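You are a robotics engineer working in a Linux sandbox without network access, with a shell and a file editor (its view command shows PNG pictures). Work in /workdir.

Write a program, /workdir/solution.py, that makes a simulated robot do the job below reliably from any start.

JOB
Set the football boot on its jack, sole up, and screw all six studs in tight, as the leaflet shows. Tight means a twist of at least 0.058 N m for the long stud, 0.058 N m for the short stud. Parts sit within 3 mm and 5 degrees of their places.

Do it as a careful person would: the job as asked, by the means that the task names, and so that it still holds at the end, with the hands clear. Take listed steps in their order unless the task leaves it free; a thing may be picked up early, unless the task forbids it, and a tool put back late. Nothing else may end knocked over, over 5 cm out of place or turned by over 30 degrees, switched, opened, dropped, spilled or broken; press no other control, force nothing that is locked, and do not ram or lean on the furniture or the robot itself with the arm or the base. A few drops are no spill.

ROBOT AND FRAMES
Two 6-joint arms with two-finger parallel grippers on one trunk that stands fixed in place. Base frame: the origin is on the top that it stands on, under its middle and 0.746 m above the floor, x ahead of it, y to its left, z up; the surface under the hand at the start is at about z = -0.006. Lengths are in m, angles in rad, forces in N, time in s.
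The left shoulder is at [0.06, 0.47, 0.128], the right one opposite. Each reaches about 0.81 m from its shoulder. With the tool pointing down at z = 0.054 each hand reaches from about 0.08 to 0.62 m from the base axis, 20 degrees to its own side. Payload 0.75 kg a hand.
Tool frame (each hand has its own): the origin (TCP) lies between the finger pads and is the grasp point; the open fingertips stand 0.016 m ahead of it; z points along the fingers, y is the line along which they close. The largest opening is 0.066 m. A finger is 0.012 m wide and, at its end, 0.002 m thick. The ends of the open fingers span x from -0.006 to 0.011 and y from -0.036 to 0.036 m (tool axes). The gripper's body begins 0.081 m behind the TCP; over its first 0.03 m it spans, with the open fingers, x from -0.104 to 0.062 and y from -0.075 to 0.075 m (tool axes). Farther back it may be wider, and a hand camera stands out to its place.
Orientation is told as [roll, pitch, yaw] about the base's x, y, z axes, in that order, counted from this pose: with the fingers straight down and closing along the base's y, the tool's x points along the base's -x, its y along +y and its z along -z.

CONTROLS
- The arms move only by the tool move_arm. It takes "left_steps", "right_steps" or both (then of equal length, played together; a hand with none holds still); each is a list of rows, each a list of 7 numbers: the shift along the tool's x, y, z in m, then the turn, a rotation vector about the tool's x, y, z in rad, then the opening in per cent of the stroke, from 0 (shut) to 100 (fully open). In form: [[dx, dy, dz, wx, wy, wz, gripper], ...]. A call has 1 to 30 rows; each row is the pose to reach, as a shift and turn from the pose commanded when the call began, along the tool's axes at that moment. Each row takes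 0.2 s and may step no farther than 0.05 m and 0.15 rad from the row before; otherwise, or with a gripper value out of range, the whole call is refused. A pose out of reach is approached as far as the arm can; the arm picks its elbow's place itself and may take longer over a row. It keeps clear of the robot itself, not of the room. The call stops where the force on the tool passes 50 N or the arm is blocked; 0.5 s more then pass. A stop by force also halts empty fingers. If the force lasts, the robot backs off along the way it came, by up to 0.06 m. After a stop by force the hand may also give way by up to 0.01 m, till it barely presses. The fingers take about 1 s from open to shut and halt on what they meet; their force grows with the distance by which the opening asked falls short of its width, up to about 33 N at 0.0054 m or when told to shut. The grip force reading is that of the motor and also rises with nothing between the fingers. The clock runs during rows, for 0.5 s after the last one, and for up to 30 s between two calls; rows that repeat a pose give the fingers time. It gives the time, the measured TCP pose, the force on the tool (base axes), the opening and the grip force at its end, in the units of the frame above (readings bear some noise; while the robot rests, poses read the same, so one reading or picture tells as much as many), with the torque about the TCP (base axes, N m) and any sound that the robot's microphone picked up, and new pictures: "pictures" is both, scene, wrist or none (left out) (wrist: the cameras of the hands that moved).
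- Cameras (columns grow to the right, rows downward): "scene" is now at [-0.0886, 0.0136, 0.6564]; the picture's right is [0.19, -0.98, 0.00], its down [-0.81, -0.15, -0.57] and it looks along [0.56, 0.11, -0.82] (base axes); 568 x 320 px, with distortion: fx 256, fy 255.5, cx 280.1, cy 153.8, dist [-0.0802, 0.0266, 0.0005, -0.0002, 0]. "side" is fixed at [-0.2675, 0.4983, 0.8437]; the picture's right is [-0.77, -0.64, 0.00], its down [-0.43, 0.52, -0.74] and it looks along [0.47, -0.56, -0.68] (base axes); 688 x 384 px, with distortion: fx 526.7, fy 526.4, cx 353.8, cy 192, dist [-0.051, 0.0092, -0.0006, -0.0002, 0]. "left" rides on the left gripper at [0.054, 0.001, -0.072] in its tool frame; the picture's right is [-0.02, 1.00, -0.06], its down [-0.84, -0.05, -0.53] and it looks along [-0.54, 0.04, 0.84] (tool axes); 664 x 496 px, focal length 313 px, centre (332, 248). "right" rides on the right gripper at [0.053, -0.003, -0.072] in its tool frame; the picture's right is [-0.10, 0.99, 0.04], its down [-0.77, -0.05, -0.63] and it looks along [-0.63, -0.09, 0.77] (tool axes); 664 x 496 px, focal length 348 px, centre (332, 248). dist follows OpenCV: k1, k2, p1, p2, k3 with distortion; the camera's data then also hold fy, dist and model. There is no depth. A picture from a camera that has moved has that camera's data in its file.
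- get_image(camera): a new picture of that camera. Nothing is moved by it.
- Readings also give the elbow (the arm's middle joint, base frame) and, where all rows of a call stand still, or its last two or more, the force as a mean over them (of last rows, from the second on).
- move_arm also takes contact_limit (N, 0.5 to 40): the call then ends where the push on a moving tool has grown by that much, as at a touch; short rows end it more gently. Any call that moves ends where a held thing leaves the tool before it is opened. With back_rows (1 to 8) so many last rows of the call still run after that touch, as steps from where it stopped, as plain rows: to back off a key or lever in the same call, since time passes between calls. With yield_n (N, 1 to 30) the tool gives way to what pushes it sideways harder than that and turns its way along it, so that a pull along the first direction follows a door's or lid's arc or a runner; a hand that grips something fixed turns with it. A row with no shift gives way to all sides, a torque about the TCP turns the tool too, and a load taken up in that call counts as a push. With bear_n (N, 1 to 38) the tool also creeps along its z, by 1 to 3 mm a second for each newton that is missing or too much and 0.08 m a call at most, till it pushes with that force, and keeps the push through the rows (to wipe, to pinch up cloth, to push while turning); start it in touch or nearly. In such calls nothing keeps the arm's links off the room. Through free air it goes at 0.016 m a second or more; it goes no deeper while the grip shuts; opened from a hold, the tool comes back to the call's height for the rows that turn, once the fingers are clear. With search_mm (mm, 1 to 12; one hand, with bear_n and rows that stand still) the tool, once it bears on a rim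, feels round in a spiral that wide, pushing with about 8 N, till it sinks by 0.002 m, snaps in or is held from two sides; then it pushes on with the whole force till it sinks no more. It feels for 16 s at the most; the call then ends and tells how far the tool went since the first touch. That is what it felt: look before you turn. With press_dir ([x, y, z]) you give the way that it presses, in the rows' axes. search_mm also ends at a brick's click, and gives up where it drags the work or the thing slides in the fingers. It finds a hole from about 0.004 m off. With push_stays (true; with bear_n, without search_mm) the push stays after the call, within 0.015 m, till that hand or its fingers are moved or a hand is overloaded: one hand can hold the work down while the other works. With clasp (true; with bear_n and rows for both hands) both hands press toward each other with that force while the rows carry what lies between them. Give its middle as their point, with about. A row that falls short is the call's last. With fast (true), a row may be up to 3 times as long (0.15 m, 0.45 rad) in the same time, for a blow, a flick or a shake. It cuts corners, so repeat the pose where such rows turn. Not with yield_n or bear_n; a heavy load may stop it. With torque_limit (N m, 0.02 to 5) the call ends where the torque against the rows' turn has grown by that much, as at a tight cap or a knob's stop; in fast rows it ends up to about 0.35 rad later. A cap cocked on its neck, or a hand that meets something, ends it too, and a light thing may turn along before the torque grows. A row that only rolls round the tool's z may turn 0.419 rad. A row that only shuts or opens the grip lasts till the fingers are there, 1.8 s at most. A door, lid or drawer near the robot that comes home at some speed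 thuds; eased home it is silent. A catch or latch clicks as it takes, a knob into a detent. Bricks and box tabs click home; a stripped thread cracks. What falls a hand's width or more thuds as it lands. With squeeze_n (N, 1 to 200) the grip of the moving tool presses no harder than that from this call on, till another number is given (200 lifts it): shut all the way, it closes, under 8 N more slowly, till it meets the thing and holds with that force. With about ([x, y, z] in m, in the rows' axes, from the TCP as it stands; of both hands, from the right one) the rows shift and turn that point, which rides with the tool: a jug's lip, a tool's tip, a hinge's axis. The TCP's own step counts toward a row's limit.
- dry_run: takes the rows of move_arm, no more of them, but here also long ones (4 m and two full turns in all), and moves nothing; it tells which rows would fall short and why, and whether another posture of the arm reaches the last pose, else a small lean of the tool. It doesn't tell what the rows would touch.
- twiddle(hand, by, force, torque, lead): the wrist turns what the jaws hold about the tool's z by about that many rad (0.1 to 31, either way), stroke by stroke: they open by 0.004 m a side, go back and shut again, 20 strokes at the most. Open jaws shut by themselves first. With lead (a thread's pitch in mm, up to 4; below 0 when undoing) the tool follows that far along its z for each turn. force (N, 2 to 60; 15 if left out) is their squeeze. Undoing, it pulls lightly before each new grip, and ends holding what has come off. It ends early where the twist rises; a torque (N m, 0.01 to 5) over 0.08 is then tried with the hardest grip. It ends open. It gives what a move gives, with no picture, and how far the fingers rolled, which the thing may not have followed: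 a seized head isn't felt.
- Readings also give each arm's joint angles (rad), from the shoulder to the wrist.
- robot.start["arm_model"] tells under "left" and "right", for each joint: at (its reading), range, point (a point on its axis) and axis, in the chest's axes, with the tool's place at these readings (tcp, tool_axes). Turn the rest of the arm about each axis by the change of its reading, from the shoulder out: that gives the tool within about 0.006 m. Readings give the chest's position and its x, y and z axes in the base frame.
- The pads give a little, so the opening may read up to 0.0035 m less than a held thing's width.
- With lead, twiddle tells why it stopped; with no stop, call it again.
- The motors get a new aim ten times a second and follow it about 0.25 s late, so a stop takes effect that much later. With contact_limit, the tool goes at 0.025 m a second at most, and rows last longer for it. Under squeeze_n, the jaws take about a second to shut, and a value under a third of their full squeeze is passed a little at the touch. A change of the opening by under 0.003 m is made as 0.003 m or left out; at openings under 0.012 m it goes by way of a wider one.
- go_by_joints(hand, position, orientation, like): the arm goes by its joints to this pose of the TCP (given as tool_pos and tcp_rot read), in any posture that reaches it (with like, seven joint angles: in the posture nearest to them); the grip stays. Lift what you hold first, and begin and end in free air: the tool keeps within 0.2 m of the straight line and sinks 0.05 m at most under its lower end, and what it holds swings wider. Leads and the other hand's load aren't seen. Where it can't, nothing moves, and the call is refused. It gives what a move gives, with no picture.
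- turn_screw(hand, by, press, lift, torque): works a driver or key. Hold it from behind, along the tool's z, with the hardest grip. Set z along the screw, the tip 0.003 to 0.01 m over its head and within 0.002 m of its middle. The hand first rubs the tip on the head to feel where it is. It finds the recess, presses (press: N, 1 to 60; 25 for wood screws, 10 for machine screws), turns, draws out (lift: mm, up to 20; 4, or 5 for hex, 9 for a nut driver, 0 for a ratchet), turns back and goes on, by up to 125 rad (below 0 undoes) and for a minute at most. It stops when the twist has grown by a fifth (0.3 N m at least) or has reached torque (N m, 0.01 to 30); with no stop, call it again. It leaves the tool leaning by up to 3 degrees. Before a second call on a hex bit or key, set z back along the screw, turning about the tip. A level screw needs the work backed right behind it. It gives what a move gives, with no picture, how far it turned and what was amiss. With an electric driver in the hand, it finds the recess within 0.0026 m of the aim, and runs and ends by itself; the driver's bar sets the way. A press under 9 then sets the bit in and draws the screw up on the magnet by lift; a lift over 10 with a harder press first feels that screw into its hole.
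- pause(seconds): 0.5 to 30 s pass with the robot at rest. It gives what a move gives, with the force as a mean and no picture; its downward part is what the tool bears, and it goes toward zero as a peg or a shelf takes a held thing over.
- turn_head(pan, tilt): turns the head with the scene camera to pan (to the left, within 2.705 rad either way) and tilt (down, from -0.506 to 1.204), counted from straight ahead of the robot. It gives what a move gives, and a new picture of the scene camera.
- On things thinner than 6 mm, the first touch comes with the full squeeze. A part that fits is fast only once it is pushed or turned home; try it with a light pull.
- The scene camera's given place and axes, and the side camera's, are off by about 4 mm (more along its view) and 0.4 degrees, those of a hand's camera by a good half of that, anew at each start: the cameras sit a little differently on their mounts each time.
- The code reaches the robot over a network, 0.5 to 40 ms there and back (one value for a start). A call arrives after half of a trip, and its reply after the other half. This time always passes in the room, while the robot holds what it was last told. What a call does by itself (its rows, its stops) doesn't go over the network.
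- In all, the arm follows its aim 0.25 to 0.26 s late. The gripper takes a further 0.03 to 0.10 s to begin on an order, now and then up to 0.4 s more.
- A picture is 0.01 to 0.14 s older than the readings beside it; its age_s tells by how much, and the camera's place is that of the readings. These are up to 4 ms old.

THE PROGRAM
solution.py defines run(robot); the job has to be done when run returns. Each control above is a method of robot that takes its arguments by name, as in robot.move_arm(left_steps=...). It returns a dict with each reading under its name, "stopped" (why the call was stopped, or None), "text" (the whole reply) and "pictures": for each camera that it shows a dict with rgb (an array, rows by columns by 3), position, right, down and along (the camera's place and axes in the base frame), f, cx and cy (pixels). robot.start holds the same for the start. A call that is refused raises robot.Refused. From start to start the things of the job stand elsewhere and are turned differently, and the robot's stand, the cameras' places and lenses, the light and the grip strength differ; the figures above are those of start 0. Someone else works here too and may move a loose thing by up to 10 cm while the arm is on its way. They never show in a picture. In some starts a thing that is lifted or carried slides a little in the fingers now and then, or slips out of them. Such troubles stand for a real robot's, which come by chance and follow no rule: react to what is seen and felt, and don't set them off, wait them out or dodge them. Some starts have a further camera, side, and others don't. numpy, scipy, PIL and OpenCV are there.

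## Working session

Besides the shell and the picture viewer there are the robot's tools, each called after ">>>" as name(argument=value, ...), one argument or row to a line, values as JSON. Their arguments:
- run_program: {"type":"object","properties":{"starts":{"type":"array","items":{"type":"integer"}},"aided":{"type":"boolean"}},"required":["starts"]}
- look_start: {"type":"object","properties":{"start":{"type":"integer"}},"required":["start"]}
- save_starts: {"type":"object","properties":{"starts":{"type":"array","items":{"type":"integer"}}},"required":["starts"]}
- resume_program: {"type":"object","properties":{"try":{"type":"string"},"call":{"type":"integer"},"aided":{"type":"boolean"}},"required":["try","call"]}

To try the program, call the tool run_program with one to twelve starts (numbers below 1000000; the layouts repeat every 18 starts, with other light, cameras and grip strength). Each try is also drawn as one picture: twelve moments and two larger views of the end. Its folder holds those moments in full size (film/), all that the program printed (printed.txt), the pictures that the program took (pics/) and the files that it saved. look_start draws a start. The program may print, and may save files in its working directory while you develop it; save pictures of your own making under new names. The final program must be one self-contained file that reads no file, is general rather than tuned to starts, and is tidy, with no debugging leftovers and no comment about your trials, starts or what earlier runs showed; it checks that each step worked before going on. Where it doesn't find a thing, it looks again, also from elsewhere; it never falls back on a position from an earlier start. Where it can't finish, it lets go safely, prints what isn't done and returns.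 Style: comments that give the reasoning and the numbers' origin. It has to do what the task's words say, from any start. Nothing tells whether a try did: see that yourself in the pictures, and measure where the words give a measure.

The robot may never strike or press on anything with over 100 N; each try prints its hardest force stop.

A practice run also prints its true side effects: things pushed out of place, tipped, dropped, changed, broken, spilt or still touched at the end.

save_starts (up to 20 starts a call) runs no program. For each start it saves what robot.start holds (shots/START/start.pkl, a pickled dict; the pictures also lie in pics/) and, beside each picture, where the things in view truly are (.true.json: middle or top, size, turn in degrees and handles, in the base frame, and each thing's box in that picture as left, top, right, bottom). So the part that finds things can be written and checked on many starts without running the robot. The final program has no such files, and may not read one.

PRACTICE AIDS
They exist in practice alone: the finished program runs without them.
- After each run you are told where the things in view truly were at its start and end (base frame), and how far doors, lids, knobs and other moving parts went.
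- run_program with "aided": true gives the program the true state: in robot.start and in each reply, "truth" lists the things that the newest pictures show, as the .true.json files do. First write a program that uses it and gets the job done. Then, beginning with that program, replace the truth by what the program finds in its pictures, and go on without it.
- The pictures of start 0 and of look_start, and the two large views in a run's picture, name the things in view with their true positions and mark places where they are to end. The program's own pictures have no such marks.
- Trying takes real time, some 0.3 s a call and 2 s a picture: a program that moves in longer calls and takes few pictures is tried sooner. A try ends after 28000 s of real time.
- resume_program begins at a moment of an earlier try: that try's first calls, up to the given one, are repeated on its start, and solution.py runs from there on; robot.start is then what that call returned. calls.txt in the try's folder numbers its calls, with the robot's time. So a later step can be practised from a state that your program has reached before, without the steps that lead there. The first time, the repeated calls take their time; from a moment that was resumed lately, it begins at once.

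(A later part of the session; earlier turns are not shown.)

```bash
cd /workdir && cat src/00_head.py src/10_geometry.py src/20_arm.py
```

```text
"""Set the football boot on its jack, sole up, and screw its six studs in tight."""

import functools
import itertools
import math
from operator import itemgetter

import cv2
import numpy as np
from scipy import ndimage
from scipy.linalg import block_diag
from scipy.optimize import least_squares
from scipy.spatial.transform import Rotation

MM = 0.001
UP = np.array([0.0, 0.0, 1.0])
LEVEL = np.eye(3)[:2]
RANDOM = np.random.default_rng(0)


class Trouble(Exception):
    """A step did not work; the message says which."""


# ---------------------------------------------------------------- geometry
# A pose is a 4 x 4 matrix that takes a thing's own frame into the base frame.

def unit(v):
    v = np.asarray(v, float)
    return v / np.maximum(np.linalg.norm(v, axis=-1, keepdims=True), 1e-12)


def length(v):
    return float(np.linalg.norm(v))


def rot_y(angle):
    c, s = math.cos(angle), math.sin(angle)
    return np.array([[c, 0, s], [0, 1, 0], [-s, 0, c]])


def rot_z(angle):
    c, s = math.cos(angle), math.sin(angle)
    return np.array([[c, -s, 0], [s, c, 0], [0, 0, 1]])


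def turn(vector):
    return Rotation.from_rotvec(vector).as_matrix()


def turn_of(matrix):
    return Rotation.from_matrix(matrix[:3, :3]).as_rotvec()


def pose(axes=np.eye(3), at=(0, 0, 0)):
    matrix = np.eye(4)
    matrix[:3, :3], matrix[:3, 3] = axes, at
    return matrix


def shift(by):
    return pose(at=by)


def raised(matrix, by):
    return shift(by * UP) @ matrix


def inverse(matrix):
    return pose(matrix[:3, :3].T, -matrix[:3, :3].T @ matrix[:3, 3])


def carry(matrix, points):
    """Points of a thing's own frame, in the frame that its pose is given in."""
    return np.asarray(points) @ matrix[:3, :3].T + matrix[:3, 3]


def axes_from(z, x):
    """Axes with this z, and with x as near to the given one as can be."""
    z = unit(z)
    y = unit(np.cross(z, x))
    return np.column_stack([np.cross(y, z), y, z])


def heading(vector):
    return math.atan2(vector[1], vector[0])


def angle_between(a, b):
    return math.acos(np.clip(unit(a) @ unit(b), -1, 1))


def between(a, b, part):
    axes = a[:3, :3] @ turn(part * turn_of(inverse(a) @ b))
    return pose(axes, a[:3, 3] + part * (b[:3, 3] - a[:3, 3]))


def straight(a, b, step, turn_step=0.12):
    """Poses on the straight way from a to b, a itself left out."""
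    way = inverse(a) @ b
    count = max(1, math.ceil(max(length(way[:3, 3]) / step, length(turn_of(way)) / turn_step)))
    return [between(a, b, k / count) for k in range(1, count + 1)]


def varied(matrix, changes):
    """One pose for each row of changes: a shift and a turn, in the pose's own axes."""
    steps = np.tile(np.eye(4), (len(changes), 1, 1))
    steps[:, :3, 3], steps[:, :3, :3] = changes[:, :3], turn(changes[:, 3:6])
    return matrix @ steps


def grid(*axes):
    return np.stack(np.meshgrid(*axes, indexing="ij"), -1)


def climb(score, start, spread, rounds=8, count=120):
    """Maximise a score of many rows of numbers at once, by sampling round the best ones."""
    best, spread = np.array(start, float), np.array(spread, float)
    middle, top = best, -np.inf
    for _ in range(rounds):
        trials = middle + spread * RANDOM.standard_normal((count, len(best)))
        trials[0], trials[1] = best, middle
        values = score(trials)
        elite = trials[np.argsort(-values)[:max(5, count // 12)]]
        best, middle, top = elite[0], elite.mean(0), values.max()
        spread = 0.35 * spread + 0.65 * elite.std(0)
    return best, float(top)


# -------------------------------------------------------------- kinematics
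# Links and ranges are those of robot.start["arm_model"]. The six angles are waist, shoulder,
# elbow, forearm roll, wrist bend and wrist roll, counted as the right arm counts them.

SHOULDER = {"left": np.array([0.06, 0.47, 0.128]), "right": np.array([0.06, -0.47, 0.128])}
UPPER_ARM, CRANK, FOREARM, HAND = 0.3059, 0.196, 0.3, 0.1998
# Inside the true ranges, and off the stretched elbow and wrist, where the arm is ill to steer.
LOWEST = np.array([-2.9, -1.6, 0.5, -2.85, 0.3, -2.85])
HIGHEST = np.array([2.9, 1.15, 3.0, 2.85, 2.08, 2.85])
OPEN = 0.066


def chain(side, q):
    """The elbow, the wrist and the tool's pose at these joint angles."""
    waist = rot_z(q[0])
    elbow = SHOULDER[side] + UPPER_ARM * (waist @ rot_y(q[1] + CRANK))[:, 2]
    forearm = waist @ rot_y(q[1] + q[2])
    wrist = elbow + FOREARM * forearm[:, 2]
    tool = forearm @ rot_z(q[3]) @ rot_y(q[4]) @ rot_z(q[5])
    return elbow, wrist, pose(tool, wrist + HAND * tool[:, 2])


def tool_pose(side, q):
    return chain(side, q)[2]


def joints_for(side, tool):
    """The joint angles for a tool pose, elbow up; out of reach, the elbow comes out straight."""
    wrist = tool[:3, 3] - HAND * tool[:3, 2] - SHOULDER[side]
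    cosine = (wrist @ wrist - UPPER_ARM ** 2 - FOREARM ** 2) / (2 * UPPER_ARM * FOREARM)
    bend = math.acos(min(1, max(-1, cosine)))
    lean = (math.atan2(math.hypot(wrist[0], wrist[1]), wrist[2])
            - math.atan2(FOREARM * math.sin(bend), UPPER_ARM + FOREARM * math.cos(bend)))
    rest = (rot_z(heading(wrist)) @ rot_y(lean + bend)).T @ tool[:3, :3]
    return np.array([heading(wrist), lean - CRANK, bend + CRANK, heading(rest[:, 2]),
                     math.acos(min(1, max(-1, rest[2, 2]))), math.atan2(rest[2, 1], -rest[2, 0])])


def in_range(q):
    return bool(np.all(q >= LOWEST) and np.all(q <= HIGHEST))


def awkwardness(q):
    """0 for an easy posture; grows by 1 for each joint that is at the end of its range."""
    room = np.minimum(q - LOWEST, HIGHEST - q)
    return float(np.sum(np.clip(1 - room / 0.5, 0, None) ** 2) + 0.05 * q[3] ** 2)


# --------------------------------------------------------------- obstacles

def box(frame, low, high, rounding=0.0):
    """A solid between two corners in a frame, its upright edges rounded by this radius."""
    low, high = np.array(low, float), np.array(high, float)
    return frame @ shift((low + high) / 2), (high - low) / 2, rounding


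def rod(a, b, radius):
    frame = pose(axes_from(np.subtract(b, a), [0.3, 1, 0.1]), a)
    return box(frame, [-radius, -radius, 0], [radius, radius, length(np.subtract(b, a))], radius)


class Solids:
    """Boxes, packed so that many points are tested against all of them at once."""

    def __init__(self, boxes):
        backs = np.array([inverse(frame) for frame, _, _ in boxes])
        self.axes, self.offsets = backs[:, :3, :3], backs[:, :3, 3:]
        self.halves = np.array([half for _, half, _ in boxes])[:, :, None]
        self.roundings = np.array([rounding for _, _, rounding in boxes])[:, None]

    def local(self, points):
        return self.axes @ np.reshape(points, (-1, 3)).T + self.offsets

    def distance(self, points):
        """From each point to the nearest solid; negative inside one."""
        x, y, z = (np.abs(self.local(points)) - self.halves).transpose(1, 0, 2)
        x, y = x + self.roundings, y + self.roundings
        flat = np.where((x > 0) & (y > 0), np.sqrt(x * x + y * y), np.maximum(x, y))
        flat -= self.roundings
        out = np.where((flat > 0) & (z > 0), np.sqrt(flat * flat + z * z), np.maximum(flat, z))
        return out.min(0)

    def hide(self, eye, points):
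        """Which points have a solid between them and the eye."""
        start = self.local(eye)
        way = self.local(points) - start + 1e-12
        first, second = (-self.halves - start) / way, (self.halves - start) / way
        enter, leave = np.minimum(first, second).max(1), np.maximum(first, second).min(1)
        return ((enter < leave) & (enter < 1) & (leave > 0)).any(0)


def finger_points(opening, sign):
    """Points on one finger in the tool frame: a wedge, as measured in pictures of the hand."""
    points = []
    for z in (16, 12, 8, 3, -3, -10, -18, -27, -37, -48, -60):
        low, high = -2 - 0.36 * (16 - z), 7.7 + 0.27 * (16 - z)
        outside = np.interp(z, [-60, -40, 0, 16], [29, 24, 7.8, 2.3])
        across = np.linspace(low, high, 3 + int((high - low) / 13))
        points += [(x, y, z) for x in across for y in (0.1 * min(16 - z, 40), outside)]
    return (np.array(points) * MM + [0, opening / 2, 0]) * [1, sign, 1]


def hand_balls(opening):
    """The hand as rows of x, y, z and radius in the tool frame."""
    fingers = np.vstack([finger_points(opening, 1), finger_points(opening, -1)])
    body = [(x, y, -98, 20) for x in (-18, 18) for y in (-60, -30, 0, 30, 60)]     # the rail
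    body += [(52, 0, -76, 11), (45, 0, -92, 13)]                                   # the camera
    body += [(x, y, z, 20) for x, z in ((-50, -112), (-70, -100), (-86, -104), (-86, -130), (-50, -140))
             for y in (-7, 7)]                                                     # the bracket
    body += [(0, 0, z, 40) for z in (-135, -165, -200)]                            # the motors
    # The farther from the tip, the coarser the points lie, so they get some thickness there.
    return np.vstack([np.column_stack([fingers, 0.06 * (0.016 - fingers[:, 2])]),
                      np.array(body) * MM])


def moved_balls(frame, balls):
    return np.column_stack([carry(frame, balls[:, :3]), balls[:, 3]])


def padded(balls, share):
    """The balls with room round them that grows with the distance from the fingertips."""
    room = share * np.linalg.norm(balls[:, :3] - [0.003, 0, 0.016], axis=1) - 0.02 * share
    return balls + np.outer(np.maximum(room, 0), [0, 0, 0, 1])


def cheapest(choices):
    """Of rows that begin with a cost, the rest of the best one; None if all are infinite."""
    best = min(choices, key=itemgetter(0), default=[math.inf])
    return best[1:] if best[0] < math.inf else None


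# -------------------------------------------------------------------- arms

# How far each joint's command must lead it before it moves (rad), from slow to-and-fro steps.
FRICTION = np.array([3.5, 10.5, 6.5, 2.5, 1.5, 6.0]) * 0.001
NO_LOAD = np.zeros((0, 4))


class Arm:
    """One arm, steered by where its tool truly is.

    The joints read wrong by constant offsets, and the two long links bend a little with
    reach; `errors` holds these (6 + 2 numbers) and the camera's error on its bracket (6).
    A command must also lead the reading by the joint's sag and friction.
    """

    def __init__(self, robot, side, obstacles):
        self.robot, self.side, self.obstacles = robot, side, obstacles
        self.other = None         # the other arm
        self.opening = OPEN
        self.held = None          # the pose of what is held, in the tool frame,
        self.load = NO_LOAD       # and balls round it
        self.free_twists = [0.13] * 5       # read while rolling freely; at first, the usual value
        self.read(robot.start)
        self.forget_command()
        self.forget_errors()

    def read(self, reply):
        self.reply = reply
        axes = Rotation.from_euler("xyz", reply[self.side + "_tcp_rot"]).as_matrix()
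        self.as_read = pose(axes @ np.diag([-1, 1, -1]), reply[self.side + "_tool_pos"])
        self.q_read = joints_for(self.side, self.as_read)
        self.width = reply[self.side + "_width"]

    def forget_command(self):
        """The robot has moved its command by itself: count on from where the arm is."""
        self.command, self.sag = self.q_read.copy(), np.zeros(6)

    def forget_errors(self):
        """Till they are known, the margin that is kept free on the way has to cover them."""
        self.errors, self.margin = np.zeros(14), 0.03

    @staticmethod
    def joint_error(q, errors):
        outer = FOREARM * math.sin(q[1] + q[2])
        reach = UPPER_ARM * math.sin(q[1] + CRANK) + outer
        return errors[:6] + [0, errors[6] * (reach - 0.4), errors[7] * (outer - 0.28), 0, 0, 0]

    @property
    def q(self):
        return self.q_read + self.joint_error(self.q_read, self.errors)

    @property
    def tool(self):
        return tool_pose(self.side, self.q)

    def send(self, commands, **options):
        """Play joint commands as rows; gives the reason if the robot stopped them."""
        for first in range(0, len(commands), 30):
            part = commands[first:first + 30]
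            back = inverse(tool_pose(self.side, self.command))
            ways = [back @ tool_pose(self.side, q) for q in part]
            grip = min(100.0, 100 * self.opening / OPEN)
            rows = [[*map(float, way[:3, 3]), *map(float, turn_of(way)), grip] for way in ways]
            self.read(self.robot.move_arm(**{self.side + "_steps": rows}, **options))
            self.other.read(self.reply)     # it sags when it is handed a load
            self.command = part[-1]
            if self.reply["stopped"] or "bear_n" in options:
                self.forget_command()
                return self.reply["stopped"]
        return None

    def follow(self, path, free=True, **options):
        """Go through these true joint angles. In free air, the lag that is left tells the sag."""
        before = last = self.q_read
        lead = np.clip(self.command - self.q_read - self.sag, -FRICTION, FRICTION)
        commands = []
        for q in path:
            wanted = q - self.joint_error(q - self.errors[:6], self.errors)
            # Steps of 3 mrad and more take up all the friction; smaller ones only a share.
            lead = np.clip(lead + (wanted - last) * FRICTION / 0.0015, -FRICTION, FRICTION)
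            commands.append(wanted + self.sag + lead)
            last = wanted
        stopped = self.send(commands + commands[-1:], **options)
        if free and not stopped:
            lead, moved = self.command - self.q_read - self.sag, self.q_read - before
            expected = np.where(np.abs(moved) > 0.002, self.command - last - self.sag,
                                np.clip(lead, -FRICTION, FRICTION))
            self.sag += 0.8 * (lead - expected)
        return stopped

    def through(self, tools, **options):
        path = [joints_for(self.side, tool) for tool in tools]
        if np.abs(np.diff([self.q] + path, axis=0)).max() > 0.5:
            raise Trouble(f"the {self.side} arm cannot go straight from here")
        stopped = self.follow(path, **options)
        if stopped:
            raise Trouble(f"the {self.side} arm was {stopped}")

    def line(self, goal, step=0.015, **options):
        self.through(straight(self.tool, goal, step), **options)

    def settle(self, goal, point=(0, 0, 0), within=1.0 * MM, along=1.5 * MM, tries=5):
        """Bring a point of the tool frame to where the goal pose has it; gives the miss.

        The wrist has far less friction than shoulder and elbow, so it alone makes the last
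        corrections across the tool, at the price of a fraction of a degree.
        """
        target, sag = carry(goal, point), self.sag.copy()
        for _ in range(tries):
            # Lag that no sag explains means touch: asking for more would only press harder.
            self.sag = np.clip(self.sag, sag - 0.01, sag + 0.01)
            tool = self.tool
            miss = tool[:3, :3].T @ (target - carry(tool, point))
            if abs(miss[2]) > along or length(turn_of(inverse(tool) @ goal)) > 0.03:
                self.line(goal)
            elif length(miss[:2]) > within:
                self.swing(miss, point)
            else:
                break
        return target - carry(self.tool, point)

    def swing(self, by, point, **options):
        """Move a point across the tool (tool axes) by turning the hand about the wrist."""
        swing = turn(np.array([-by[1], by[0], 0]) / (HAND + point[2]))
        goal = self.tool @ pose(swing, -HAND * UP) @ shift(HAND * UP)
        return self.follow([joints_for(self.side, goal)], **options)

    def roll(self, by):
        """Turn the last joint alone; such rows may be 0.419 rad long."""
        parts = np.linspace(0, by, math.ceil(abs(by) / 0.41) + 1)[1:]
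        return self.send([self.command + part * np.eye(6)[5] for part in parts])

    def twist(self):
        """The torque against a forward roll as read, the joint's own friction included."""
        return float(-self.as_read[:3, 2] @ self.reply[self.side + "_wrist_torque"])

    def grip(self, opening, squeeze=200):
        """Work the fingers; gives their width. Their jolt frees the joints, so the push that
        friction was holding back is eased first."""
        lead = np.clip(self.command - self.q_read - self.sag, -FRICTION, FRICTION)
        self.opening = opening
        if opening:
            self.held, self.load = None, NO_LOAD
        self.send([self.q_read + self.sag + 0.3 * lead] * 2, squeeze_n=squeeze)
        return self.width

    def hold(self, held, balls):
        self.held, self.load = held, moved_balls(held, balls)

    def placing(self, frame):
        """The tool pose that brings what is held to this pose."""
        return frame @ inverse(self.held)

    def effort(self, tools, solids, balls):
        """How awkward these tool poses are; infinite if one is out of reach or touches."""
        joints = [joints_for(self.side, tool) for tool in tools]
        if all(in_range(q) for q in joints) and all(
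                self.clearance(q, solids, balls) > 0 for q in joints):
            return max(map(awkwardness, joints))
        return math.inf

    def clearance(self, q, solids, balls):
        """The least gap between the solids and this arm with these balls on its tool."""
        elbow, wrist, tool = chain(self.side, q)
        links = np.vstack([np.linspace(elbow, wrist, 7), 0.7 * elbow + 0.3 * SHOULDER[self.side]])
        gaps = solids.distance(np.vstack([carry(tool, balls[:, :3]), links]))
        return float(np.min(gaps - np.r_[balls[:, 3], [0.045] * len(links)]))

    def surroundings(self, opening):
        return Solids(self.obstacles(self)), np.vstack([hand_balls(opening), self.load])

    def solids(self, q):
        """This arm and its load as an obstacle to the other."""
        elbow, wrist, tool = chain(self.side, q)
        half, load = self.width / 2, self.load[:, :3]
        return [rod(SHOULDER[self.side], elbow, 0.05), rod(elbow, wrist, 0.045),
                box(tool, load.min(0, initial=0), load.max(0, initial=0)),
                box(tool, [-0.04, -0.04, -0.24], [0.04, 0.04, -0.08], 0.02),
                box(tool, [-0.106, -0.03, -0.16], [0.065, 0.03, -0.06]),
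                box(tool, [-0.036, -0.077, -0.12], [0.036, 0.077, -0.06]),
                box(tool, [-0.024, -half - 0.03, -0.06], [0.033, half + 0.03, -0.02]),
                box(tool, [-0.012, -half - 0.015, -0.02], [0.021, half + 0.015, 0.016])]

    def route(self, goal, margin, flare):
        """Joint-space corners of a clear way to the goal, or None. Next to an end that is itself
        tighter than the margin, the way need only open out by `flare` for each m."""
        solids, balls = self.surroundings(self.opening or self.width)
        start = self.q
        ends = [(q, self.clearance(q, solids, balls) - MM) for q in (start, goal)]

        def room(q):
            """How far the arm may go from here without a new test; 0 if it is too tight here."""
            needed = min(margin, *(gap + flare * span(q, end) for end, gap in ends))
            gap = self.clearance(q, solids, balls)
            return 0 if gap < needed else max(gap - needed / 2, 2 * MM)

        def open_way(a, b):
            pieces = [(a, b)]
            for a, b in pieces:
                middle = (a + b) / 2
                free = room(middle)
                if not free:
                    return False
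                pieces += [(a, middle), (middle, b)] if span(a, b) > 2 * free else []
            return True

        def span(a, b):
            # About the farthest that any part of the arm goes: each joint's lever, in m.
            return float(np.abs(b - a) @ [0.5, 0.5, 0.4, 0.2, 0.2, 0.11])

        def shortened(corners):
            last = next(k for k in reversed(range(len(corners)))
                        if k < 2 or open_way(corners[0], corners[k]))
            return corners[:1] + (shortened(corners[last:]) if last else [])

        if open_way(start, goal):
            return [start, goal]
        # Two trees of ways grow from the ends, by short steps and by long ones, till they meet.
        trees = [[[start]], [[goal]]]
        for attempt in range(600):
            own, other = trees[attempt % 2], trees[1 - attempt % 2]
            if attempt % 4 < 2:
                tool = tool_pose(self.side, own[RANDOM.integers(len(own))][-1])
                q = joints_for(self.side, shift(RANDOM.normal(0.03 * UP, 0.025)) @ tool
                               @ pose(turn(RANDOM.normal(0, 0.08, 3))))
            else:
                q = start + (goal - start) * RANDOM.uniform(-0.1, 1.1)
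                q += min(1.0, 0.15 + attempt / 200) * RANDOM.normal(0, [0.5, 0.3, 0.4, 0.7, 0.5, 0.9])
                q[1:3] -= RANDOM.uniform(0, 0.25, 2)        # there is more room higher up
            q = np.clip(q, LOWEST, HIGHEST)
            branch = min(own, key=lambda path: span(path[-1], q))
            if not (room(q) and open_way(branch[-1], q)):
                continue
            own.append(branch + [q])
            for facing in sorted(other, key=lambda path: span(path[-1], q))[:3]:
                if open_way(q, facing[-1]):
                    corners = own[-1] + facing[::-1]
                    return shortened(corners[::-1] if attempt % 2 else corners)
        return None

    def rows_between(self, a, b):
        """Joint angles on the way from a to b, spaced as rows may be, and closer near things."""
        fine = np.linspace(a, b, 101)
        steps = np.diff([tool_pose(self.side, q) for q in fine], axis=0)
        # Rows needed for each fine step, with room under the limits of 0.05 m and 0.15 rad.
        rows = np.maximum(np.linalg.norm(steps[:, :3, 3], axis=1) / 0.034,
                          np.linalg.norm(steps[:, :3, :3], axis=(1, 2)) / 2 ** 0.5 / 0.115)
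        rows = np.maximum(rows, np.abs(b - a).max() / 100 / 0.25)
        # The arm cuts corners, and a stop takes a row's time, so both shrink with the row.
        solids, balls = self.surroundings(self.opening or self.width)
        gaps = np.array([self.clearance(q, solids, balls) for q in fine[2::4]])
        rows = np.r_[0, np.cumsum(rows / np.clip(gaps / 0.04, 0.25, 1).repeat(4))]
        marks = np.linspace(0, rows[-1], math.ceil(rows[-1] + 1e-6) + 1)
        marks[0] = 0.3 * marks[1]       # a short first row takes up the friction
        return [a + (b - a) * part for part in np.interp(marks, rows, np.linspace(0, 1, 101))]

    def travel(self, goal, opening=None):
        """Go to a tool pose by a clear way; the fingers narrow before it or widen after it."""
        if opening and opening < self.opening:
            self.grip(opening)
        q = joints_for(self.side, goal)
        reached = length(tool_pose(self.side, q) - goal) < MM
        corners = reached and (self.route(q, self.margin, 0.2) or self.route(q, self.margin / 2, 0.04))
        if not corners:
            raise Trouble(f"the {self.side} arm finds no clear way")
        stopped = self.follow([q for leg in zip(corners, corners[1:]) for q in self.rows_between(*leg)])
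        if stopped:
            raise Trouble(f"the {self.side} arm was {stopped}")
        if opening and opening > self.opening:
            self.grip(opening)

    def park(self):
        """Out to its own side, where it hides nothing and is in nobody's way."""
        place = SHOULDER[self.side] + [0.24, 0, 0.14]
        if length(self.tool[:3, 3] - place) > 0.04:
            self.travel(pose(np.diag([-1.0, 1, -1]), place))
```

```bash
cd /workdir && cat src/60_studs.py src/84_fetch.py
```

```text
# ---------------------------------------------------------------- the studs
# A stud's frame: in the middle of its body, z toward the dome, x through two of its corners.

STEM, FLANGE, FLAT, CORNER = 2.1, 8.65, 7.35, 8.49      # radii
TIP, FOOT, WAIST, BROW = -11.3, -5.5, -3.5, 5.5         # ends of stem, flange and hexagon
DOME = {"short": (3.55, 8.5), "long": (3.9, 12.1)}      # radius and height of its top
DOME_BASE = 6.4
# How a loose stud can rest, by the tilt of its axis: on a flat, on stem and flange,
# on the top of its dome, on the side of its dome.
RESTS = {"short": np.radians([90, 48, 180, 142]), "long": np.radians([90, 48, 180, 118])}


def inside_stud(kind, points):
    x, y, z = np.moveaxis(points, -1, 0)
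    top_radius, top = DOME[kind]
    radius = np.select([z < TIP, z < FOOT, z < WAIST, z < top],
                       [-1, STEM, FLANGE, np.interp(z, [BROW, top], [DOME_BASE, top_radius])], -1)
    hexagon = np.maximum(np.abs(y), 0.866 * np.abs(x) + 0.5 * np.abs(y)) < FLAT - 0.1
    return (np.hypot(x, y) < radius - 0.1) | (hexagon & (z > FOOT) & (z < BROW))


@functools.cache
def stud_creases(kind):
    top_radius, top = DOME[kind]
    corners = ring(CORNER, corners=6)
    lines = [outline([corner + WAIST * UP, corner + BROW * UP], 1, False) for corner in corners]
    return joined(lines + [outline(corners + BROW * UP, 1.2), outline(ring(top_radius, top), 1),
                           outline(ring(FLANGE, FOOT), 1), outline(ring(STEM, TIP), 0.7)])


def stud_edges(kind, eye):
    """The edges of a stud that show from this eye, all in its own frame and in mm."""
    top_radius, top = DOME[kind]
    lines = [stud_creases(kind)]
    for (low, z_low), (high, z_high), spacing in (((STEM, TIP), (STEM, FOOT), 0.6),
                                                  ((FLANGE, FOOT), (FLANGE, WAIST), 1),
                                                  ((DOME_BASE, BROW), (top_radius, top), 0.8)):
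        # A cone's outline lies where the line of sight just grazes it.
        cosine = (low + (high - low) * (eye[2] - z_low) / (z_high - z_low)) / (length(eye[:2]) + MM)
        for side in (1, -1) if abs(cosine) < 1 else ():
            out = rot_z(heading(eye) + side * math.acos(cosine))[:, 0]
            lines.append(outline([low * out + z_low * UP, high * out + z_high * UP], spacing, False))
    points, ways = joined(lines)
    steps = np.array([0.5, 1, 2, 3, 4.5, 6, 8, 10, 13])[:, None, None]
    shows = ~inside_stud(kind, points + steps * unit(eye - points)).any(0)
    return points[shows], ways[shows]


@functools.cache
def stud_faces(kind):
    """Rows of corners, outward normal, and the two ends of the part that the face belongs to."""
    faces = []
    for low, high, count in (((STEM, TIP), (STEM, FOOT), 6), ((FLANGE, FOOT), (FLANGE, WAIST), 18),
                             ((CORNER, WAIST), (CORNER, BROW), 6), ((DOME_BASE, BROW), DOME[kind], 18)):
        a, b = ring(*low, count), ring(*high, count)
        for corners in [a[::-1], b] + [np.array([a[k - 1], a[k], b[k], b[k - 1]]) for k in range(count)]:
            faces.append((corners, unit(np.cross(*np.diff(corners[:3], axis=0))), (low[1], high[1])))
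    return faces


def oddness(view, place):
    """0 to 1: how far each pixel's hue departs from that of the ground round it.

    Shadows keep the ground's hue; orange does not, nor does silver that mirrors the ceiling.
    """
    ground = cv2.medianBlur(view.rgb, 1 + 2 * min(100, int(22 * MM * view.pixels_per_m(place))))
    ratio = blur(np.log((view.rgb + 8.0) / (ground + 8.0)), 0.8)
    odd = np.maximum(3 ** 0.5 * ratio.std(2) + 0.06 * ratio.mean(2), 0)
    near = place + np.vstack([ring(radius * MM, 0, 12) for radius in (2, 4, 6, 8)])
    return np.tanh(1.5 * odd / max(0.05, float(np.percentile(sample(odd, view.project(near)), 85))))


def rest_height(kind, tilt):
    profile = np.array([(STEM, TIP), (FLAT, FOOT), (FLAT, BROW), DOME[kind]])
    return float(np.max(profile @ [math.sin(tilt), -math.cos(tilt)]))


class Stud:
    def __init__(self, kind, frame, mm):
        self.kind, self.frame, self.mm = kind, frame, mm
        self.socket = None      # the index of the socket whose thread has caught it
        self.turns = 0.0        # made since then
        self.tight = False

    @property
    def place(self):
        return self.frame[:3, 3]

    def solid(self):
        low, high = (-CORNER, -CORNER, TIP + 2), (CORNER, CORNER, DOME[self.kind][1])
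        return box(self.frame, np.array(low) * self.mm, np.array(high) * self.mm, CORNER * self.mm)

    def hide_in(self, view, wider):
        """Leave it out of a picture in which another stud is sought; `wider` is in mm."""
        corners = stud_creases(self.kind)[0]
        view.mask(carry(self.frame, (corners + wider * unit(corners)) * self.mm))

    def balls(self):
        return np.array([(0, 0, TIP + STEM, STEM), (0, 0, 0, FLAT),
                         (0, 0, DOME[self.kind][1] - 4, 4)]) * self.mm

    def scorer(self, view, frame, sharpness):
        """A function that tells how well the stud's edges fit at poses near this one.

        `sharpness` is the miss, in m, that an edge should still answer to.
        """
        points, ways = stud_edges(self.kind, carry(inverse(frame), view.eye) / self.mm)
        seen = view.sees(carry(frame, points * self.mm))
        points, ways = points[seen] * self.mm, ways[seen]
        sigma = 2 ** (round(2 * math.log2(sharpness * view.pixels_per_m(frame[:3, 3]))) / 2)
        # Dividing by less than the count favours the pose that explains more of the picture.
        weight = math.sqrt(150 * (1 + len(points)))
        return lambda poses: view.edge_match(poses, points, ways, max(sigma, 0.7)).sum(1) / weight

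    def refine(self, view, frame, shifts, turns):
        """The best pose near this one and its fit, sought along these shifts and turns."""
        ways = block_diag(shifts @ frame[:3, :3], turns @ frame[:3, :3])
        for spread, sharpness in ((1, 0.7 * MM), (0.35, 0.3 * MM)):
            score = self.scorer(view, frame, sharpness)
            best, fit = climb(lambda rows: score(varied(frame, rows @ ways)), np.zeros(len(ways)),
                              np.full(len(ways), spread), 6, 20 * len(ways))
            frame = varied(frame, best[None] @ ways)[0]
        return frame, fit

    def sketch(self, view, frame, half):
        """Small images of how the stud would look: its oddness, and its edges as vectors."""
        eye = carry(inverse(frame), view.eye) / self.mm
        sight, corner = -unit(eye), view.project(frame[:3, 3]) - half
        odd, edges = np.zeros((2 * half + 1,) * 2), np.zeros((2 * half + 1,) * 2 + (2,), np.float32)

        def pixels(points):
            return view.project(carry(frame, points * self.mm)) - corner

        for corners, normal, ends in sorted(stud_faces(self.kind),
                                            key=lambda face: -min(abs(eye[2] - z) for z in face[2])):
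            if normal @ sight < 0:
                mirrors_ground = frame[2, :3] @ (sight - 2 * (sight @ normal) * normal) < 0
                dull = self.kind == "long" and mirrors_ground and ends[0] > TIP
                cv2.fillConvexPoly(odd, (8 * pixels(corners)).astype(np.int32), 0.3 if dull else 1,
                                   shift=3)
        points, ways = stud_edges(self.kind, eye)
        x, y = unit(pixels(points + 0.2 * ways) - pixels(points)).T
        columns, rows = np.clip(pixels(points).round().astype(int), 0, 2 * half).T
        np.add.at(edges, (rows, columns), np.column_stack([y * y - x * x, -2 * x * y]))
        return blur(odd, 1), edges / math.sqrt(150 * len(points))

    def matcher(self, view, reach):
        """A function that slides a pose across the picture to where it fits best, within
        `reach` of the stud's place, and gives that pose and its fit."""
        scale = view.pixels_per_m(self.place)
        half, reach = int(14 * MM * scale), int(reach * scale)
        steps = np.arange(-half - reach, half + reach + 1)
        window = grid(steps, steps)[..., ::-1] + view.project(self.place)

        def fine(image, sigma=1.5 * MM * scale):
            return image - blur(image, sigma)

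        free = sample(view.free, window)
        odd = fine(sample(oddness(view, self.place), window)) * free
        edges = fine(sample(view.edge_map(0.8), window), 2.5) * free[..., None]
        # Up on the white sole, silver has hardly a hue of its own, and its edges must do.
        by_hue, by_edges = (0.2, 6) if self.kind == "long" and self.place[2] > 0.08 else (1, 3)

        def match(frame):
            drawn_odd, drawn_edges = self.sketch(view, frame, half)
            fits = (by_hue * cv2.matchTemplate(odd, fine(drawn_odd), cv2.TM_CCOEFF_NORMED)
                    + by_edges * cv2.matchTemplate(edges, drawn_edges, cv2.TM_CCORR))
            _, fit, _, (column, row) = cv2.minMaxLoc(fits)
            return pose(frame[:3, :3], view.on_level(window[row + half, column + half], frame[2, 3])), fit

        return match

    def fit_resting(self, views, ground):
        """Try every way of resting near its place, keep the best, and give its fit and its
        lead over the best that is clearly different.

        Views from very different postures disagree by a millimetre or two, so they share
        only the way of resting; the place is that of the first. If they disagree by more, the
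        stud does not lie on this ground.
        """
        matchers, trials = [self.matcher(view, 0.014) for view in views], []
        for tilt in RESTS[self.kind]:
            at = [*self.place[:2], ground + rest_height(self.kind, tilt) * self.mm]
            for way in np.radians(np.arange(0, 60 if tilt > 3 else 360, 10)):
                frames, fits = zip(*(match(pose(rot_z(way) @ turn([tilt, 0, 0]), at)) for match in matchers))
                # Most studs come to rest on a flat, so that wins a near tie.
                fit = np.mean(fits) + 0.05 * (tilt == RESTS[self.kind][0])
                trials.append((fit - 25 * max(0, length(frames[0] - frames[-1]) - 3 * MM), frames[0]))
        fit, frame = max(trials, key=itemgetter(0))
        rival = max(value for value, other in trials if angle_between(other[:3, 2], frame[:3, 2]) > 0.4)
        self.frame = self.refine(views[0], frame, 0.3 * MM * LEVEL, 0.06 * UP[None])[0]
        return fit, fit - rival

    def find_again(self, view):
        """Correct its place from a slant view, which tells only the part across the line of
        sight; gives the fit."""
        frame, fit = self.matcher(view, 0.007)(self.frame)
        sight = axes_from(frame[:3, 3] - view.eye, [1, 0.1, 0])
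        frame[:3, 3] = view.eye + sight[:, 2] * length(self.place - view.eye)
        self.frame = self.refine(view, frame, 0.4 * MM * sight[:, :2].T, 0.05 * UP[None])[0]
        return fit


def colour_kind(view, place):
    """Orange has a warmth of 0.75 and more; silver stays under 0.3 even where it mirrors wood."""
    disc = np.vstack([ring(radius * MM, 0, 12) for radius in (2, 4, 6)]) @ view.camera[:3, :3].T
    return "short" if warmth(view.colours(place + disc), 100).mean() > 0.55 else "long"


def knobbliness(view, radius):
    """Large where a picture has edges in all directions within this many pixels."""
    smooth = blur(16 * np.sqrt(view.rgb.astype(np.float32)), max(0.6, radius / 7))
    dx, dy = (cv2.Scharr(smooth, -1, *way) / 32 for way in ((1, 0), (0, 1)))
    xx, yy, xy = (blur(product.sum(2) * view.free, 0.7 * radius)
                  for product in (dx * dx, dy * dy, dx * dy))
    return radius * np.sqrt(np.maximum((xx + yy) / 2 - np.hypot((xx - yy) / 2, xy), 0))


def likely_places(views, bench, solids):
    """Places that look knobbly in all views that show them, the likeliest first."""
    places = grid(np.arange(0, 0.62, 0.003), np.arange(-0.5, 0.4, 0.003), [0.0, 1.0])
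    places[..., 2] = bench.ground(places) + 8 * MM
    # The upper of the two layers is the sole of a mounted boot, where a dropped stud may stay.
    seat, under = seat_pose(bench), places - 9 * MM * UP
    real = np.maximum(Solids(boot_solids(seat, bench.mm)).distance(under), solids.distance(under)) < 0
    real = real.reshape(places.shape[:3]) | [True, False]
    total, count = np.zeros((2, *real.shape))
    for view in views:
        seen, pixels = real.copy(), view.project(places)
        seen[real] = view.sees(places[real], solids)
        radius = 8 * MM * view.focal[0] / np.maximum((places - view.eye) @ view.camera[:3, 2], 0.01)
        levels = np.clip(np.round(1.5 * np.log2(radius)), 2, 7)
        for level in np.unique(levels[seen]):
            part = seen & (levels == level)
            total[part] += np.log(3 + sample(knobbliness(view, 2 ** (level / 1.5)), pixels[part]))
        count += seen
    # Studs reach 55 to 100, bare table about 6; a place seen only once is given less credit.
    strength = np.exp((total + 0.2 * math.log(6)) / (count + 0.2))
    peaks = (strength == ndimage.maximum_filter(strength, (7, 7, 1))) & (strength > 25)
    marks = np.vstack([bench.landmarks(bench.numbers), carry(seat, SOCKETS * bench.mm)]) + 7 * MM * UP
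    return [place for place in places[peaks][np.argsort(-strength[peaks])]
            if np.linalg.norm(marks - place, axis=1).min() > 7 * MM]


# ------------------------------------------------ finding and fetching studs

KINDS = ["short"] * 4 + ["long"] * 2        # for each socket, in the leaflet's order
ASTRIDE = 0.027                             # the opening round a stud: 5 mm to spare on each side
PUSHING = 0.006                             # makes the two tips one square pusher
HOVER = 0.025
CATCH = 0.25                                # the turn with which the thread takes hold


def make_out(views, place, bench):
    """The stud that best explains these pictures of a place, with its fit and lead."""
    found, pixel = [], views[0].project(place)
    for ground in np.unique(bench.ground(place + ring(0.012))):
        for kind in DOME:
            stud = Stud(kind, shift(views[0].on_level(pixel, ground + FLAT * bench.mm)), bench.mm)
            fit, lead = stud.fit_resting(views, ground)
            if colour_kind(views[0], stud.place) == kind:
                found += [(stud, fit, lead)] if bench.ground(stud.place) == ground else []
                break
    stud, fit, lead = max(found, key=itemgetter(1), default=(stud, 0, 0))
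    # One picture cannot tell on which side of a step it lies.
    return stud, fit, lead if len(found) <= len(views) else 0


def inspect(shop, place):
    """Look closely at a place, from more sides while in doubt; tells if a stud was found."""
    bench, arm = shop.bench, shop.nearest_arm(place)
    views, toward = [], -UP
    for _ in range(3):
        view = shop.look_at(arm, place + ring(0.012, 0.008, 8), (0.13, 0.3), 0.9, toward)
        for known in shop.studs:
            known.hide_in(view, 1)
        if not views:
            place = next((spot for spot in likely_places([view], bench, Solids(shop.things()))
                          if length(spot - place) < 0.02), place)
        views.append(view)
        # Studs fit by 0.8 to 1.7; corners of other things by under 0.7, and in one view only.
        stud, fit, lead = make_out(views, place, bench)
        note("inspect", view.no, stud.kind, fit, stud.place * 1e3, stud, lead)
        if fit < 0.45 or (fit > 0.85 and lead > 0.15):
            break
        place, toward = stud.place, 0.7 * rot_z(2.1) @ unit((place - view.eye) * [1, 1, 0]) - UP
    found = fit > 0.7 and all(length(stud.place - known.place) > 0.012 for known in shop.studs)
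    shop.studs += [stud] if found else []
    return found


def wide_views(shop):
    """Fresh pictures of the whole table: from the head, and from a hand over each part."""
    for arm in shop.arms:
        arm.park()
    views = [shop.overview()]
    for y in (0.22, 0.03, -0.14, -0.32):
        for x in (0.16, 0.36):
            place = np.array([x, y, shop.bench.table + 0.02]) + RANDOM.uniform(-0.03, 0.03, 3) * [1, 1, 0]
            # Looking aslant toward the jack also shows what lies under the boot.
            toward = RANDOM.uniform(0, 0.7) * unit(shop.bench.jack[:3, 3] - place) - UP
            views.append(shop.look_at(shop.nearest_arm(place), place + ring(0.05, 0, 8), (0.3, 0.42),
                                      0.9, toward))
    return views


def search(shop, places):
    """Inspect these places in turn till all studs are known, or a few were in vain."""
    limit = len(shop.blanks) + 3 + shop.setbacks
    for place in places:
        if len(shop.studs) == len(KINDS) or len(shop.blanks) == limit:
            break
        if all(length(place - stud.place) > 0.012 for stud in shop.studs):
            try:
                found = inspect(shop, place)
            except Trouble:         # no hand gets there for now
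                found = False
            shop.blanks += [] if found else [place]


def survey(shop, views):
    """Search the likeliest places in these pictures, first those that were not tried before."""
    for view, known in itertools.product(views, shop.studs):
        known.hide_in(view, 3)
    search(shop, sorted(likely_places(views, shop.bench, Solids(shop.furniture())),
                        key=lambda place: sum(length(place - blank) < 0.01 for blank in shop.blanks)))


def find_missing(shop):
    search(shop, shop.leads[::-1])
    shop.leads = []
    if len(shop.studs) < len(KINDS):
        survey(shop, wide_views(shop))


def pinch(frame, axes, opening):
    """The tool pose, in a stud's frame, that has it as deep between the fingers as the ground
    lets it: the fingertips stay 1 mm above what the stud lies on."""
    grip = pose(axes) @ shift([-0.003, 0, -0.0105])
    tool = frame @ grip
    tips = carry(tool, np.vstack([finger_points(opening, sign)[:6] for sign in (1, -1)]))
    too_low = frame[2, 3] - (FLAT - 1.2) * MM - tips[:, 2].min()
    return backed(grip, max(0, too_low) / max(0.3, -tool[2, 2]))


def side_grip(frame, slant, lean=0.0, flip=0.0):
    """A pinch across the hexagon, the fingers `slant` off the stem's direction and leaning
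    sideways by `lean`. Unless it is flipped, the camera is on the dome's side."""
    sine, cosine = math.sin(slant), math.cos(slant)
    axes = rot_z(lean) @ axes_from([0, -sine, -cosine], [0, -cosine, sine]) @ rot_z(flip)
    return pinch(frame, axes, ASTRIDE)


def pick_effort(arm, tool, solids, opening=ASTRIDE):
    """What it costs to come down to this pose and shut the fingers: more for each side on which
    they would touch something if they came 3 mm off."""
    hand = np.vstack([hand_balls(opening), hand_balls(2 * FLAT * MM)])
    cost = arm.effort([raised(tool, by) for by in (0, HOVER / 2, HOVER)], solids, padded(hand, 0.04))
    if cost < math.inf:
        roomy = moved_balls(tool, padded(hand, 0.09))
        cost += sum(0.7 * np.any(solids.distance(roomy[:, :3] + aside) < roomy[:, 3])
                    for aside in ring(3 * MM, MM, 8))
    return cost


def stud_in(shop, socket, spin):
    """The pose of a stud whose tip is just at a socket's mouth."""
    mouth = shop.boot @ shift(SOCKETS[socket] * shop.bench.mm)
    return mouth @ pose(rot_y(math.pi) @ rot_z(spin), TIP * shop.bench.mm * UP)


def peeking(tool):
    """Up and back from a socket, so that the camera sees it over the held stud."""
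    return shift(0.024 * UP - 0.027 * unit(tool[:3, 2] * [1, 1, 0])) @ tool


def best_spin(shop, arm, socket, grip, solids):
    """The cost and the side from which a stud in this grip is best brought to a socket."""
    balls, choices = padded(hand_balls(ASTRIDE), 0.12), []
    for spin in np.radians(np.arange(0, 360, 12)):
        tool, turned = (stud_in(shop, socket, spin - by) @ grip for by in (0, CATCH))
        choices.append((arm.effort([tool, turned, raised(tool, HOVER), peeking(tool)], solids, balls),
                        spin))
    return min(choices)


def direct_plans(shop, stud, sockets):
    """Rows of cost, stud, arm, grip and socket: the ways to take it straight to a socket."""
    solids, plans = Solids(shop.things(but=stud)), []
    for arm, slant in itertools.product(shop.arms, np.radians([30, 40, 47, 55, 63, 72, 80])):
        grips = [(3 * abs(lean), side_grip(stud.frame, slant, lean)) for lean in (0, -0.2, 0.2)]
        cost, grip = min(((extra + pick_effort(arm, stud.frame @ grip, solids), grip)
                          for extra, grip in grips), key=itemgetter(0))
        if cost < math.inf:
            # About 55 degrees shares the turn out well and lets the camera see the stud's tilt.
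            # After a setback, chance has a say, so that a way that failed is not just repeated.
            cost += 2 * abs(slant - 0.96) + 0.3 * shop.setbacks * RANDOM.uniform()
            plans += [(cost + best_spin(shop, arm, socket, grip, solids)[0], stud, arm, grip, socket)
                      for socket in sockets]
    return plans


def any_grips(frame):
    """Rows of extra cost, grip and opening, for merely moving a stud."""
    upright = angle_between(frame[:3, 2], UP)
    grips = [(abs(slant - upright) + 3 * abs(lean), side_grip(frame, slant, lean, flip), ASTRIDE)
             for slant in np.radians(np.arange(30, 151, 15)) for lean in (0, -0.2, 0.2)
             for flip in (0, math.pi)]
    if abs(upright - math.pi / 2) < 0.2:
        # End to end, for a stud that lies along an edge.
        grips += [(1 + abs(lean), pinch(frame, rot_z(lean) @ axes_from([0, -1, 0], [way, 0, 0]), 0.034),
                   0.034) for lean in np.arange(-0.75, 0.8, 0.25) for way in (1, -1)]
    return grips


def pick_stud(shop, stud, arm, grip, opening=ASTRIDE):
    arm.other.park()
    arm.travel(raised(stud.frame @ grip, HOVER), opening)
    view = shop.picture(arm)
    shop.lose(stud)
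    before = stud.frame
    fit = stud.find_again(view)
    rival = Stud(stud.kind, stud.frame, stud.mm).fit_resting([view], shop.bench.ground(stud.place))[0]
    frame = stud.frame
    note("pick", view.no, arm.side, stud.kind, fit, (frame - before)[:3, 3] * 1e3, rival, stud)
    if fit < max(0.45, rival - 0.3):
        raise Trouble(f"a {stud.kind} stud no longer lies as it was seen")
    arm.line(raised(frame @ grip, 0.004), 0.005)
    miss = arm.settle(frame @ grip, inverse(grip)[:3, 3], 0.8 * MM, MM)
    # In free air it gets to within 3 mm; if not, a finger has come down on something.
    width = arm.grip(0) if length(miss) < 3.5 * MM else 0
    note("gripped", miss * 1e3, width)
    if not 0.012 < width < opening - 0.008:
        arm.grip(opening)
        arm.line(raised(arm.tool, HOVER))
        raise Trouble(f"the fingers did not close on the {stud.kind} stud")
    arm.hold(inverse(grip), stud.balls())
    shop.in_hand = stud
    arm.line(raised(arm.tool, HOVER), 0.006)
    shop.leads.pop()


def free_place(shop, arm, grip, opening):
    """Where a stud in this grip can be laid so that it is easy to fetch later."""
    bench = shop.bench
    solids = Solids(shop.things() + boot_solids(seat_pose(bench), bench.mm))
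    places = grid(np.arange(0.12, 0.45, 0.025), np.arange(-0.36, 0.36, 0.025), [0.0]).reshape(-1, 3)
    places[:, 2] = bench.table + FLAT * bench.mm
    around = np.vstack([ring(radius, 0, 12) for radius in (0.01, 0.025, 0.04)])
    for place in sorted(places, key=lambda place: length(place - arm.tool[:3, 3])):
        if solids.distance(place + around).min() < 0.006:
            continue
        choices = []
        for way in np.radians(np.arange(0, 360, 30)):
            frame = pose(rot_z(way) @ turn([math.pi / 2, 0, 0]), place)
            later = min(max(pick_effort(taker, frame @ side_grip(frame, slant), solids)
                            for slant in (0.82, 1.1)) for taker in shop.arms)
            if later < 0.5:
                choices.append((later + pick_effort(arm, frame @ grip, solids, opening), frame))
        choice = cheapest(choice for choice in choices if choice[0] < 1.6)
        if choice:
            return choice[0]
    raise Trouble("there is no free place to lay a stud")


def lay_down(shop, arm):
    stud, grip, opening = shop.in_hand, inverse(arm.held), arm.width + 0.012
    lying = pose(turn([math.pi / 2, 0, 0]))
    shallow = pinch(lying, grip[:3, :3], opening)
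    stud.frame = free_place(shop, arm, shallow, opening)
    tool = max(stud.frame @ grip, stud.frame @ shallow, key=lambda tool: tool[2, 3])
    arm.travel(raised(tool, HOVER))
    arm.line(raised(tool, 0.004), 0.005)
    arm.settle(tool, arm.held[:3, 3], tries=2)
    arm.grip(opening)
    shop.in_hand = None
    shop.leads.append(stud.place)
    arm.line(raised(arm.tool, 0.04), 0.006)
    find_missing(shop)


def nudge(shop, stud):
    """Push a stud that the fingers cannot get round into the open, with their tips nearly shut."""
    others, everything = Solids(shop.things(but=stud)), Solids(shop.things())
    balls = padded(hand_balls(PUSHING), 0.06) + [0, 0, 0, 1.2 * MM]
    around = np.vstack([ring(radius, 0, 12) for radius in (0.012, 0.02, 0.03)])
    choices = []
    for way in ring(1):
        track = stud.place + np.outer(np.linspace(0, 0.03, 7), way)
        gaps = others.distance(track)
        cramped = np.mean(others.distance(track[-1] + around) < 0.004)
        for _ in range(80 if gaps.min() > gaps[0] - MM else 0):
            height, aside, lean = RANDOM.uniform([-0.006, -0.003, 0], [0.0045, 0.003, 1.1])
            axes = (turn(lean ** 2 * RANDOM.choice(ring(1))) @ axes_from(-UP, way)
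                    @ rot_z(RANDOM.integers(4) * math.pi / 2))
            tool = pose(axes, stud.place + height * UP + aside * np.cross(UP, way))
            start, end = (shift(by * way) @ tool @ shift([-0.003, 0, -0.016]) for by in (-0.02, 0.018))
            for arm in shop.arms:
                cost = arm.effort([start, raised(start, HOVER)], everything, balls)
                if cost < math.inf:
                    cost += arm.effort(straight(start, end, 0.005) + [raised(end, HOVER)], others, balls)
                    choices.append((cost + 8 * cramped + 100 * (height + abs(aside)) + lean ** 2,
                                    arm, start, end, track[-1]))
    choice = cheapest(choices)
    if choice is None:
        return False
    arm, start, end, place = choice
    arm.other.park()
    arm.travel(raised(start, HOVER), PUSHING)
    arm.line(raised(start, 0.004), 0.005)
    arm.settle(start, 0.016 * UP, along=MM)
    shop.lose(stud)
    shop.leads.append(place)
    arm.line(end, 0.003)
    note("nudged", arm.side, (end - start)[:3, 3] * 1e3, (arm.tool - end)[:3, 3] * 1e3, start[:3, 2], stud)
    arm.line(raised(end, HOVER), 0.006)
    find_missing(shop)
    return True


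def move_stud(shop, stud):
    """Get a stud that is hard to fetch to where it is easier; tells whether it was reached."""
    solids = Solids(shop.things(but=stud))
    choice = cheapest((extra + pick_effort(arm, stud.frame @ grip, solids, opening), arm, grip, opening)
                      for extra, grip, opening in any_grips(stud.frame) for arm in shop.arms)
    if choice is None:
        return nudge(shop, stud)
    pick_stud(shop, stud, *choice)
    lay_down(shop, choice[0])
    return True


def is_handy(shop, stud):
    """Whether it can be taken with ease to any of its sockets once the boot is on the jack."""
    standing, shop.boot = shop.boot, seat_pose(shop.bench)
    sockets = {socket for socket, kind in enumerate(KINDS) if kind == stud.kind}
    reached = {plan[-1] for plan in direct_plans(shop, stud, sockets) if plan[0] < 2.5}
    shop.boot = standing
    return reached == sockets
```

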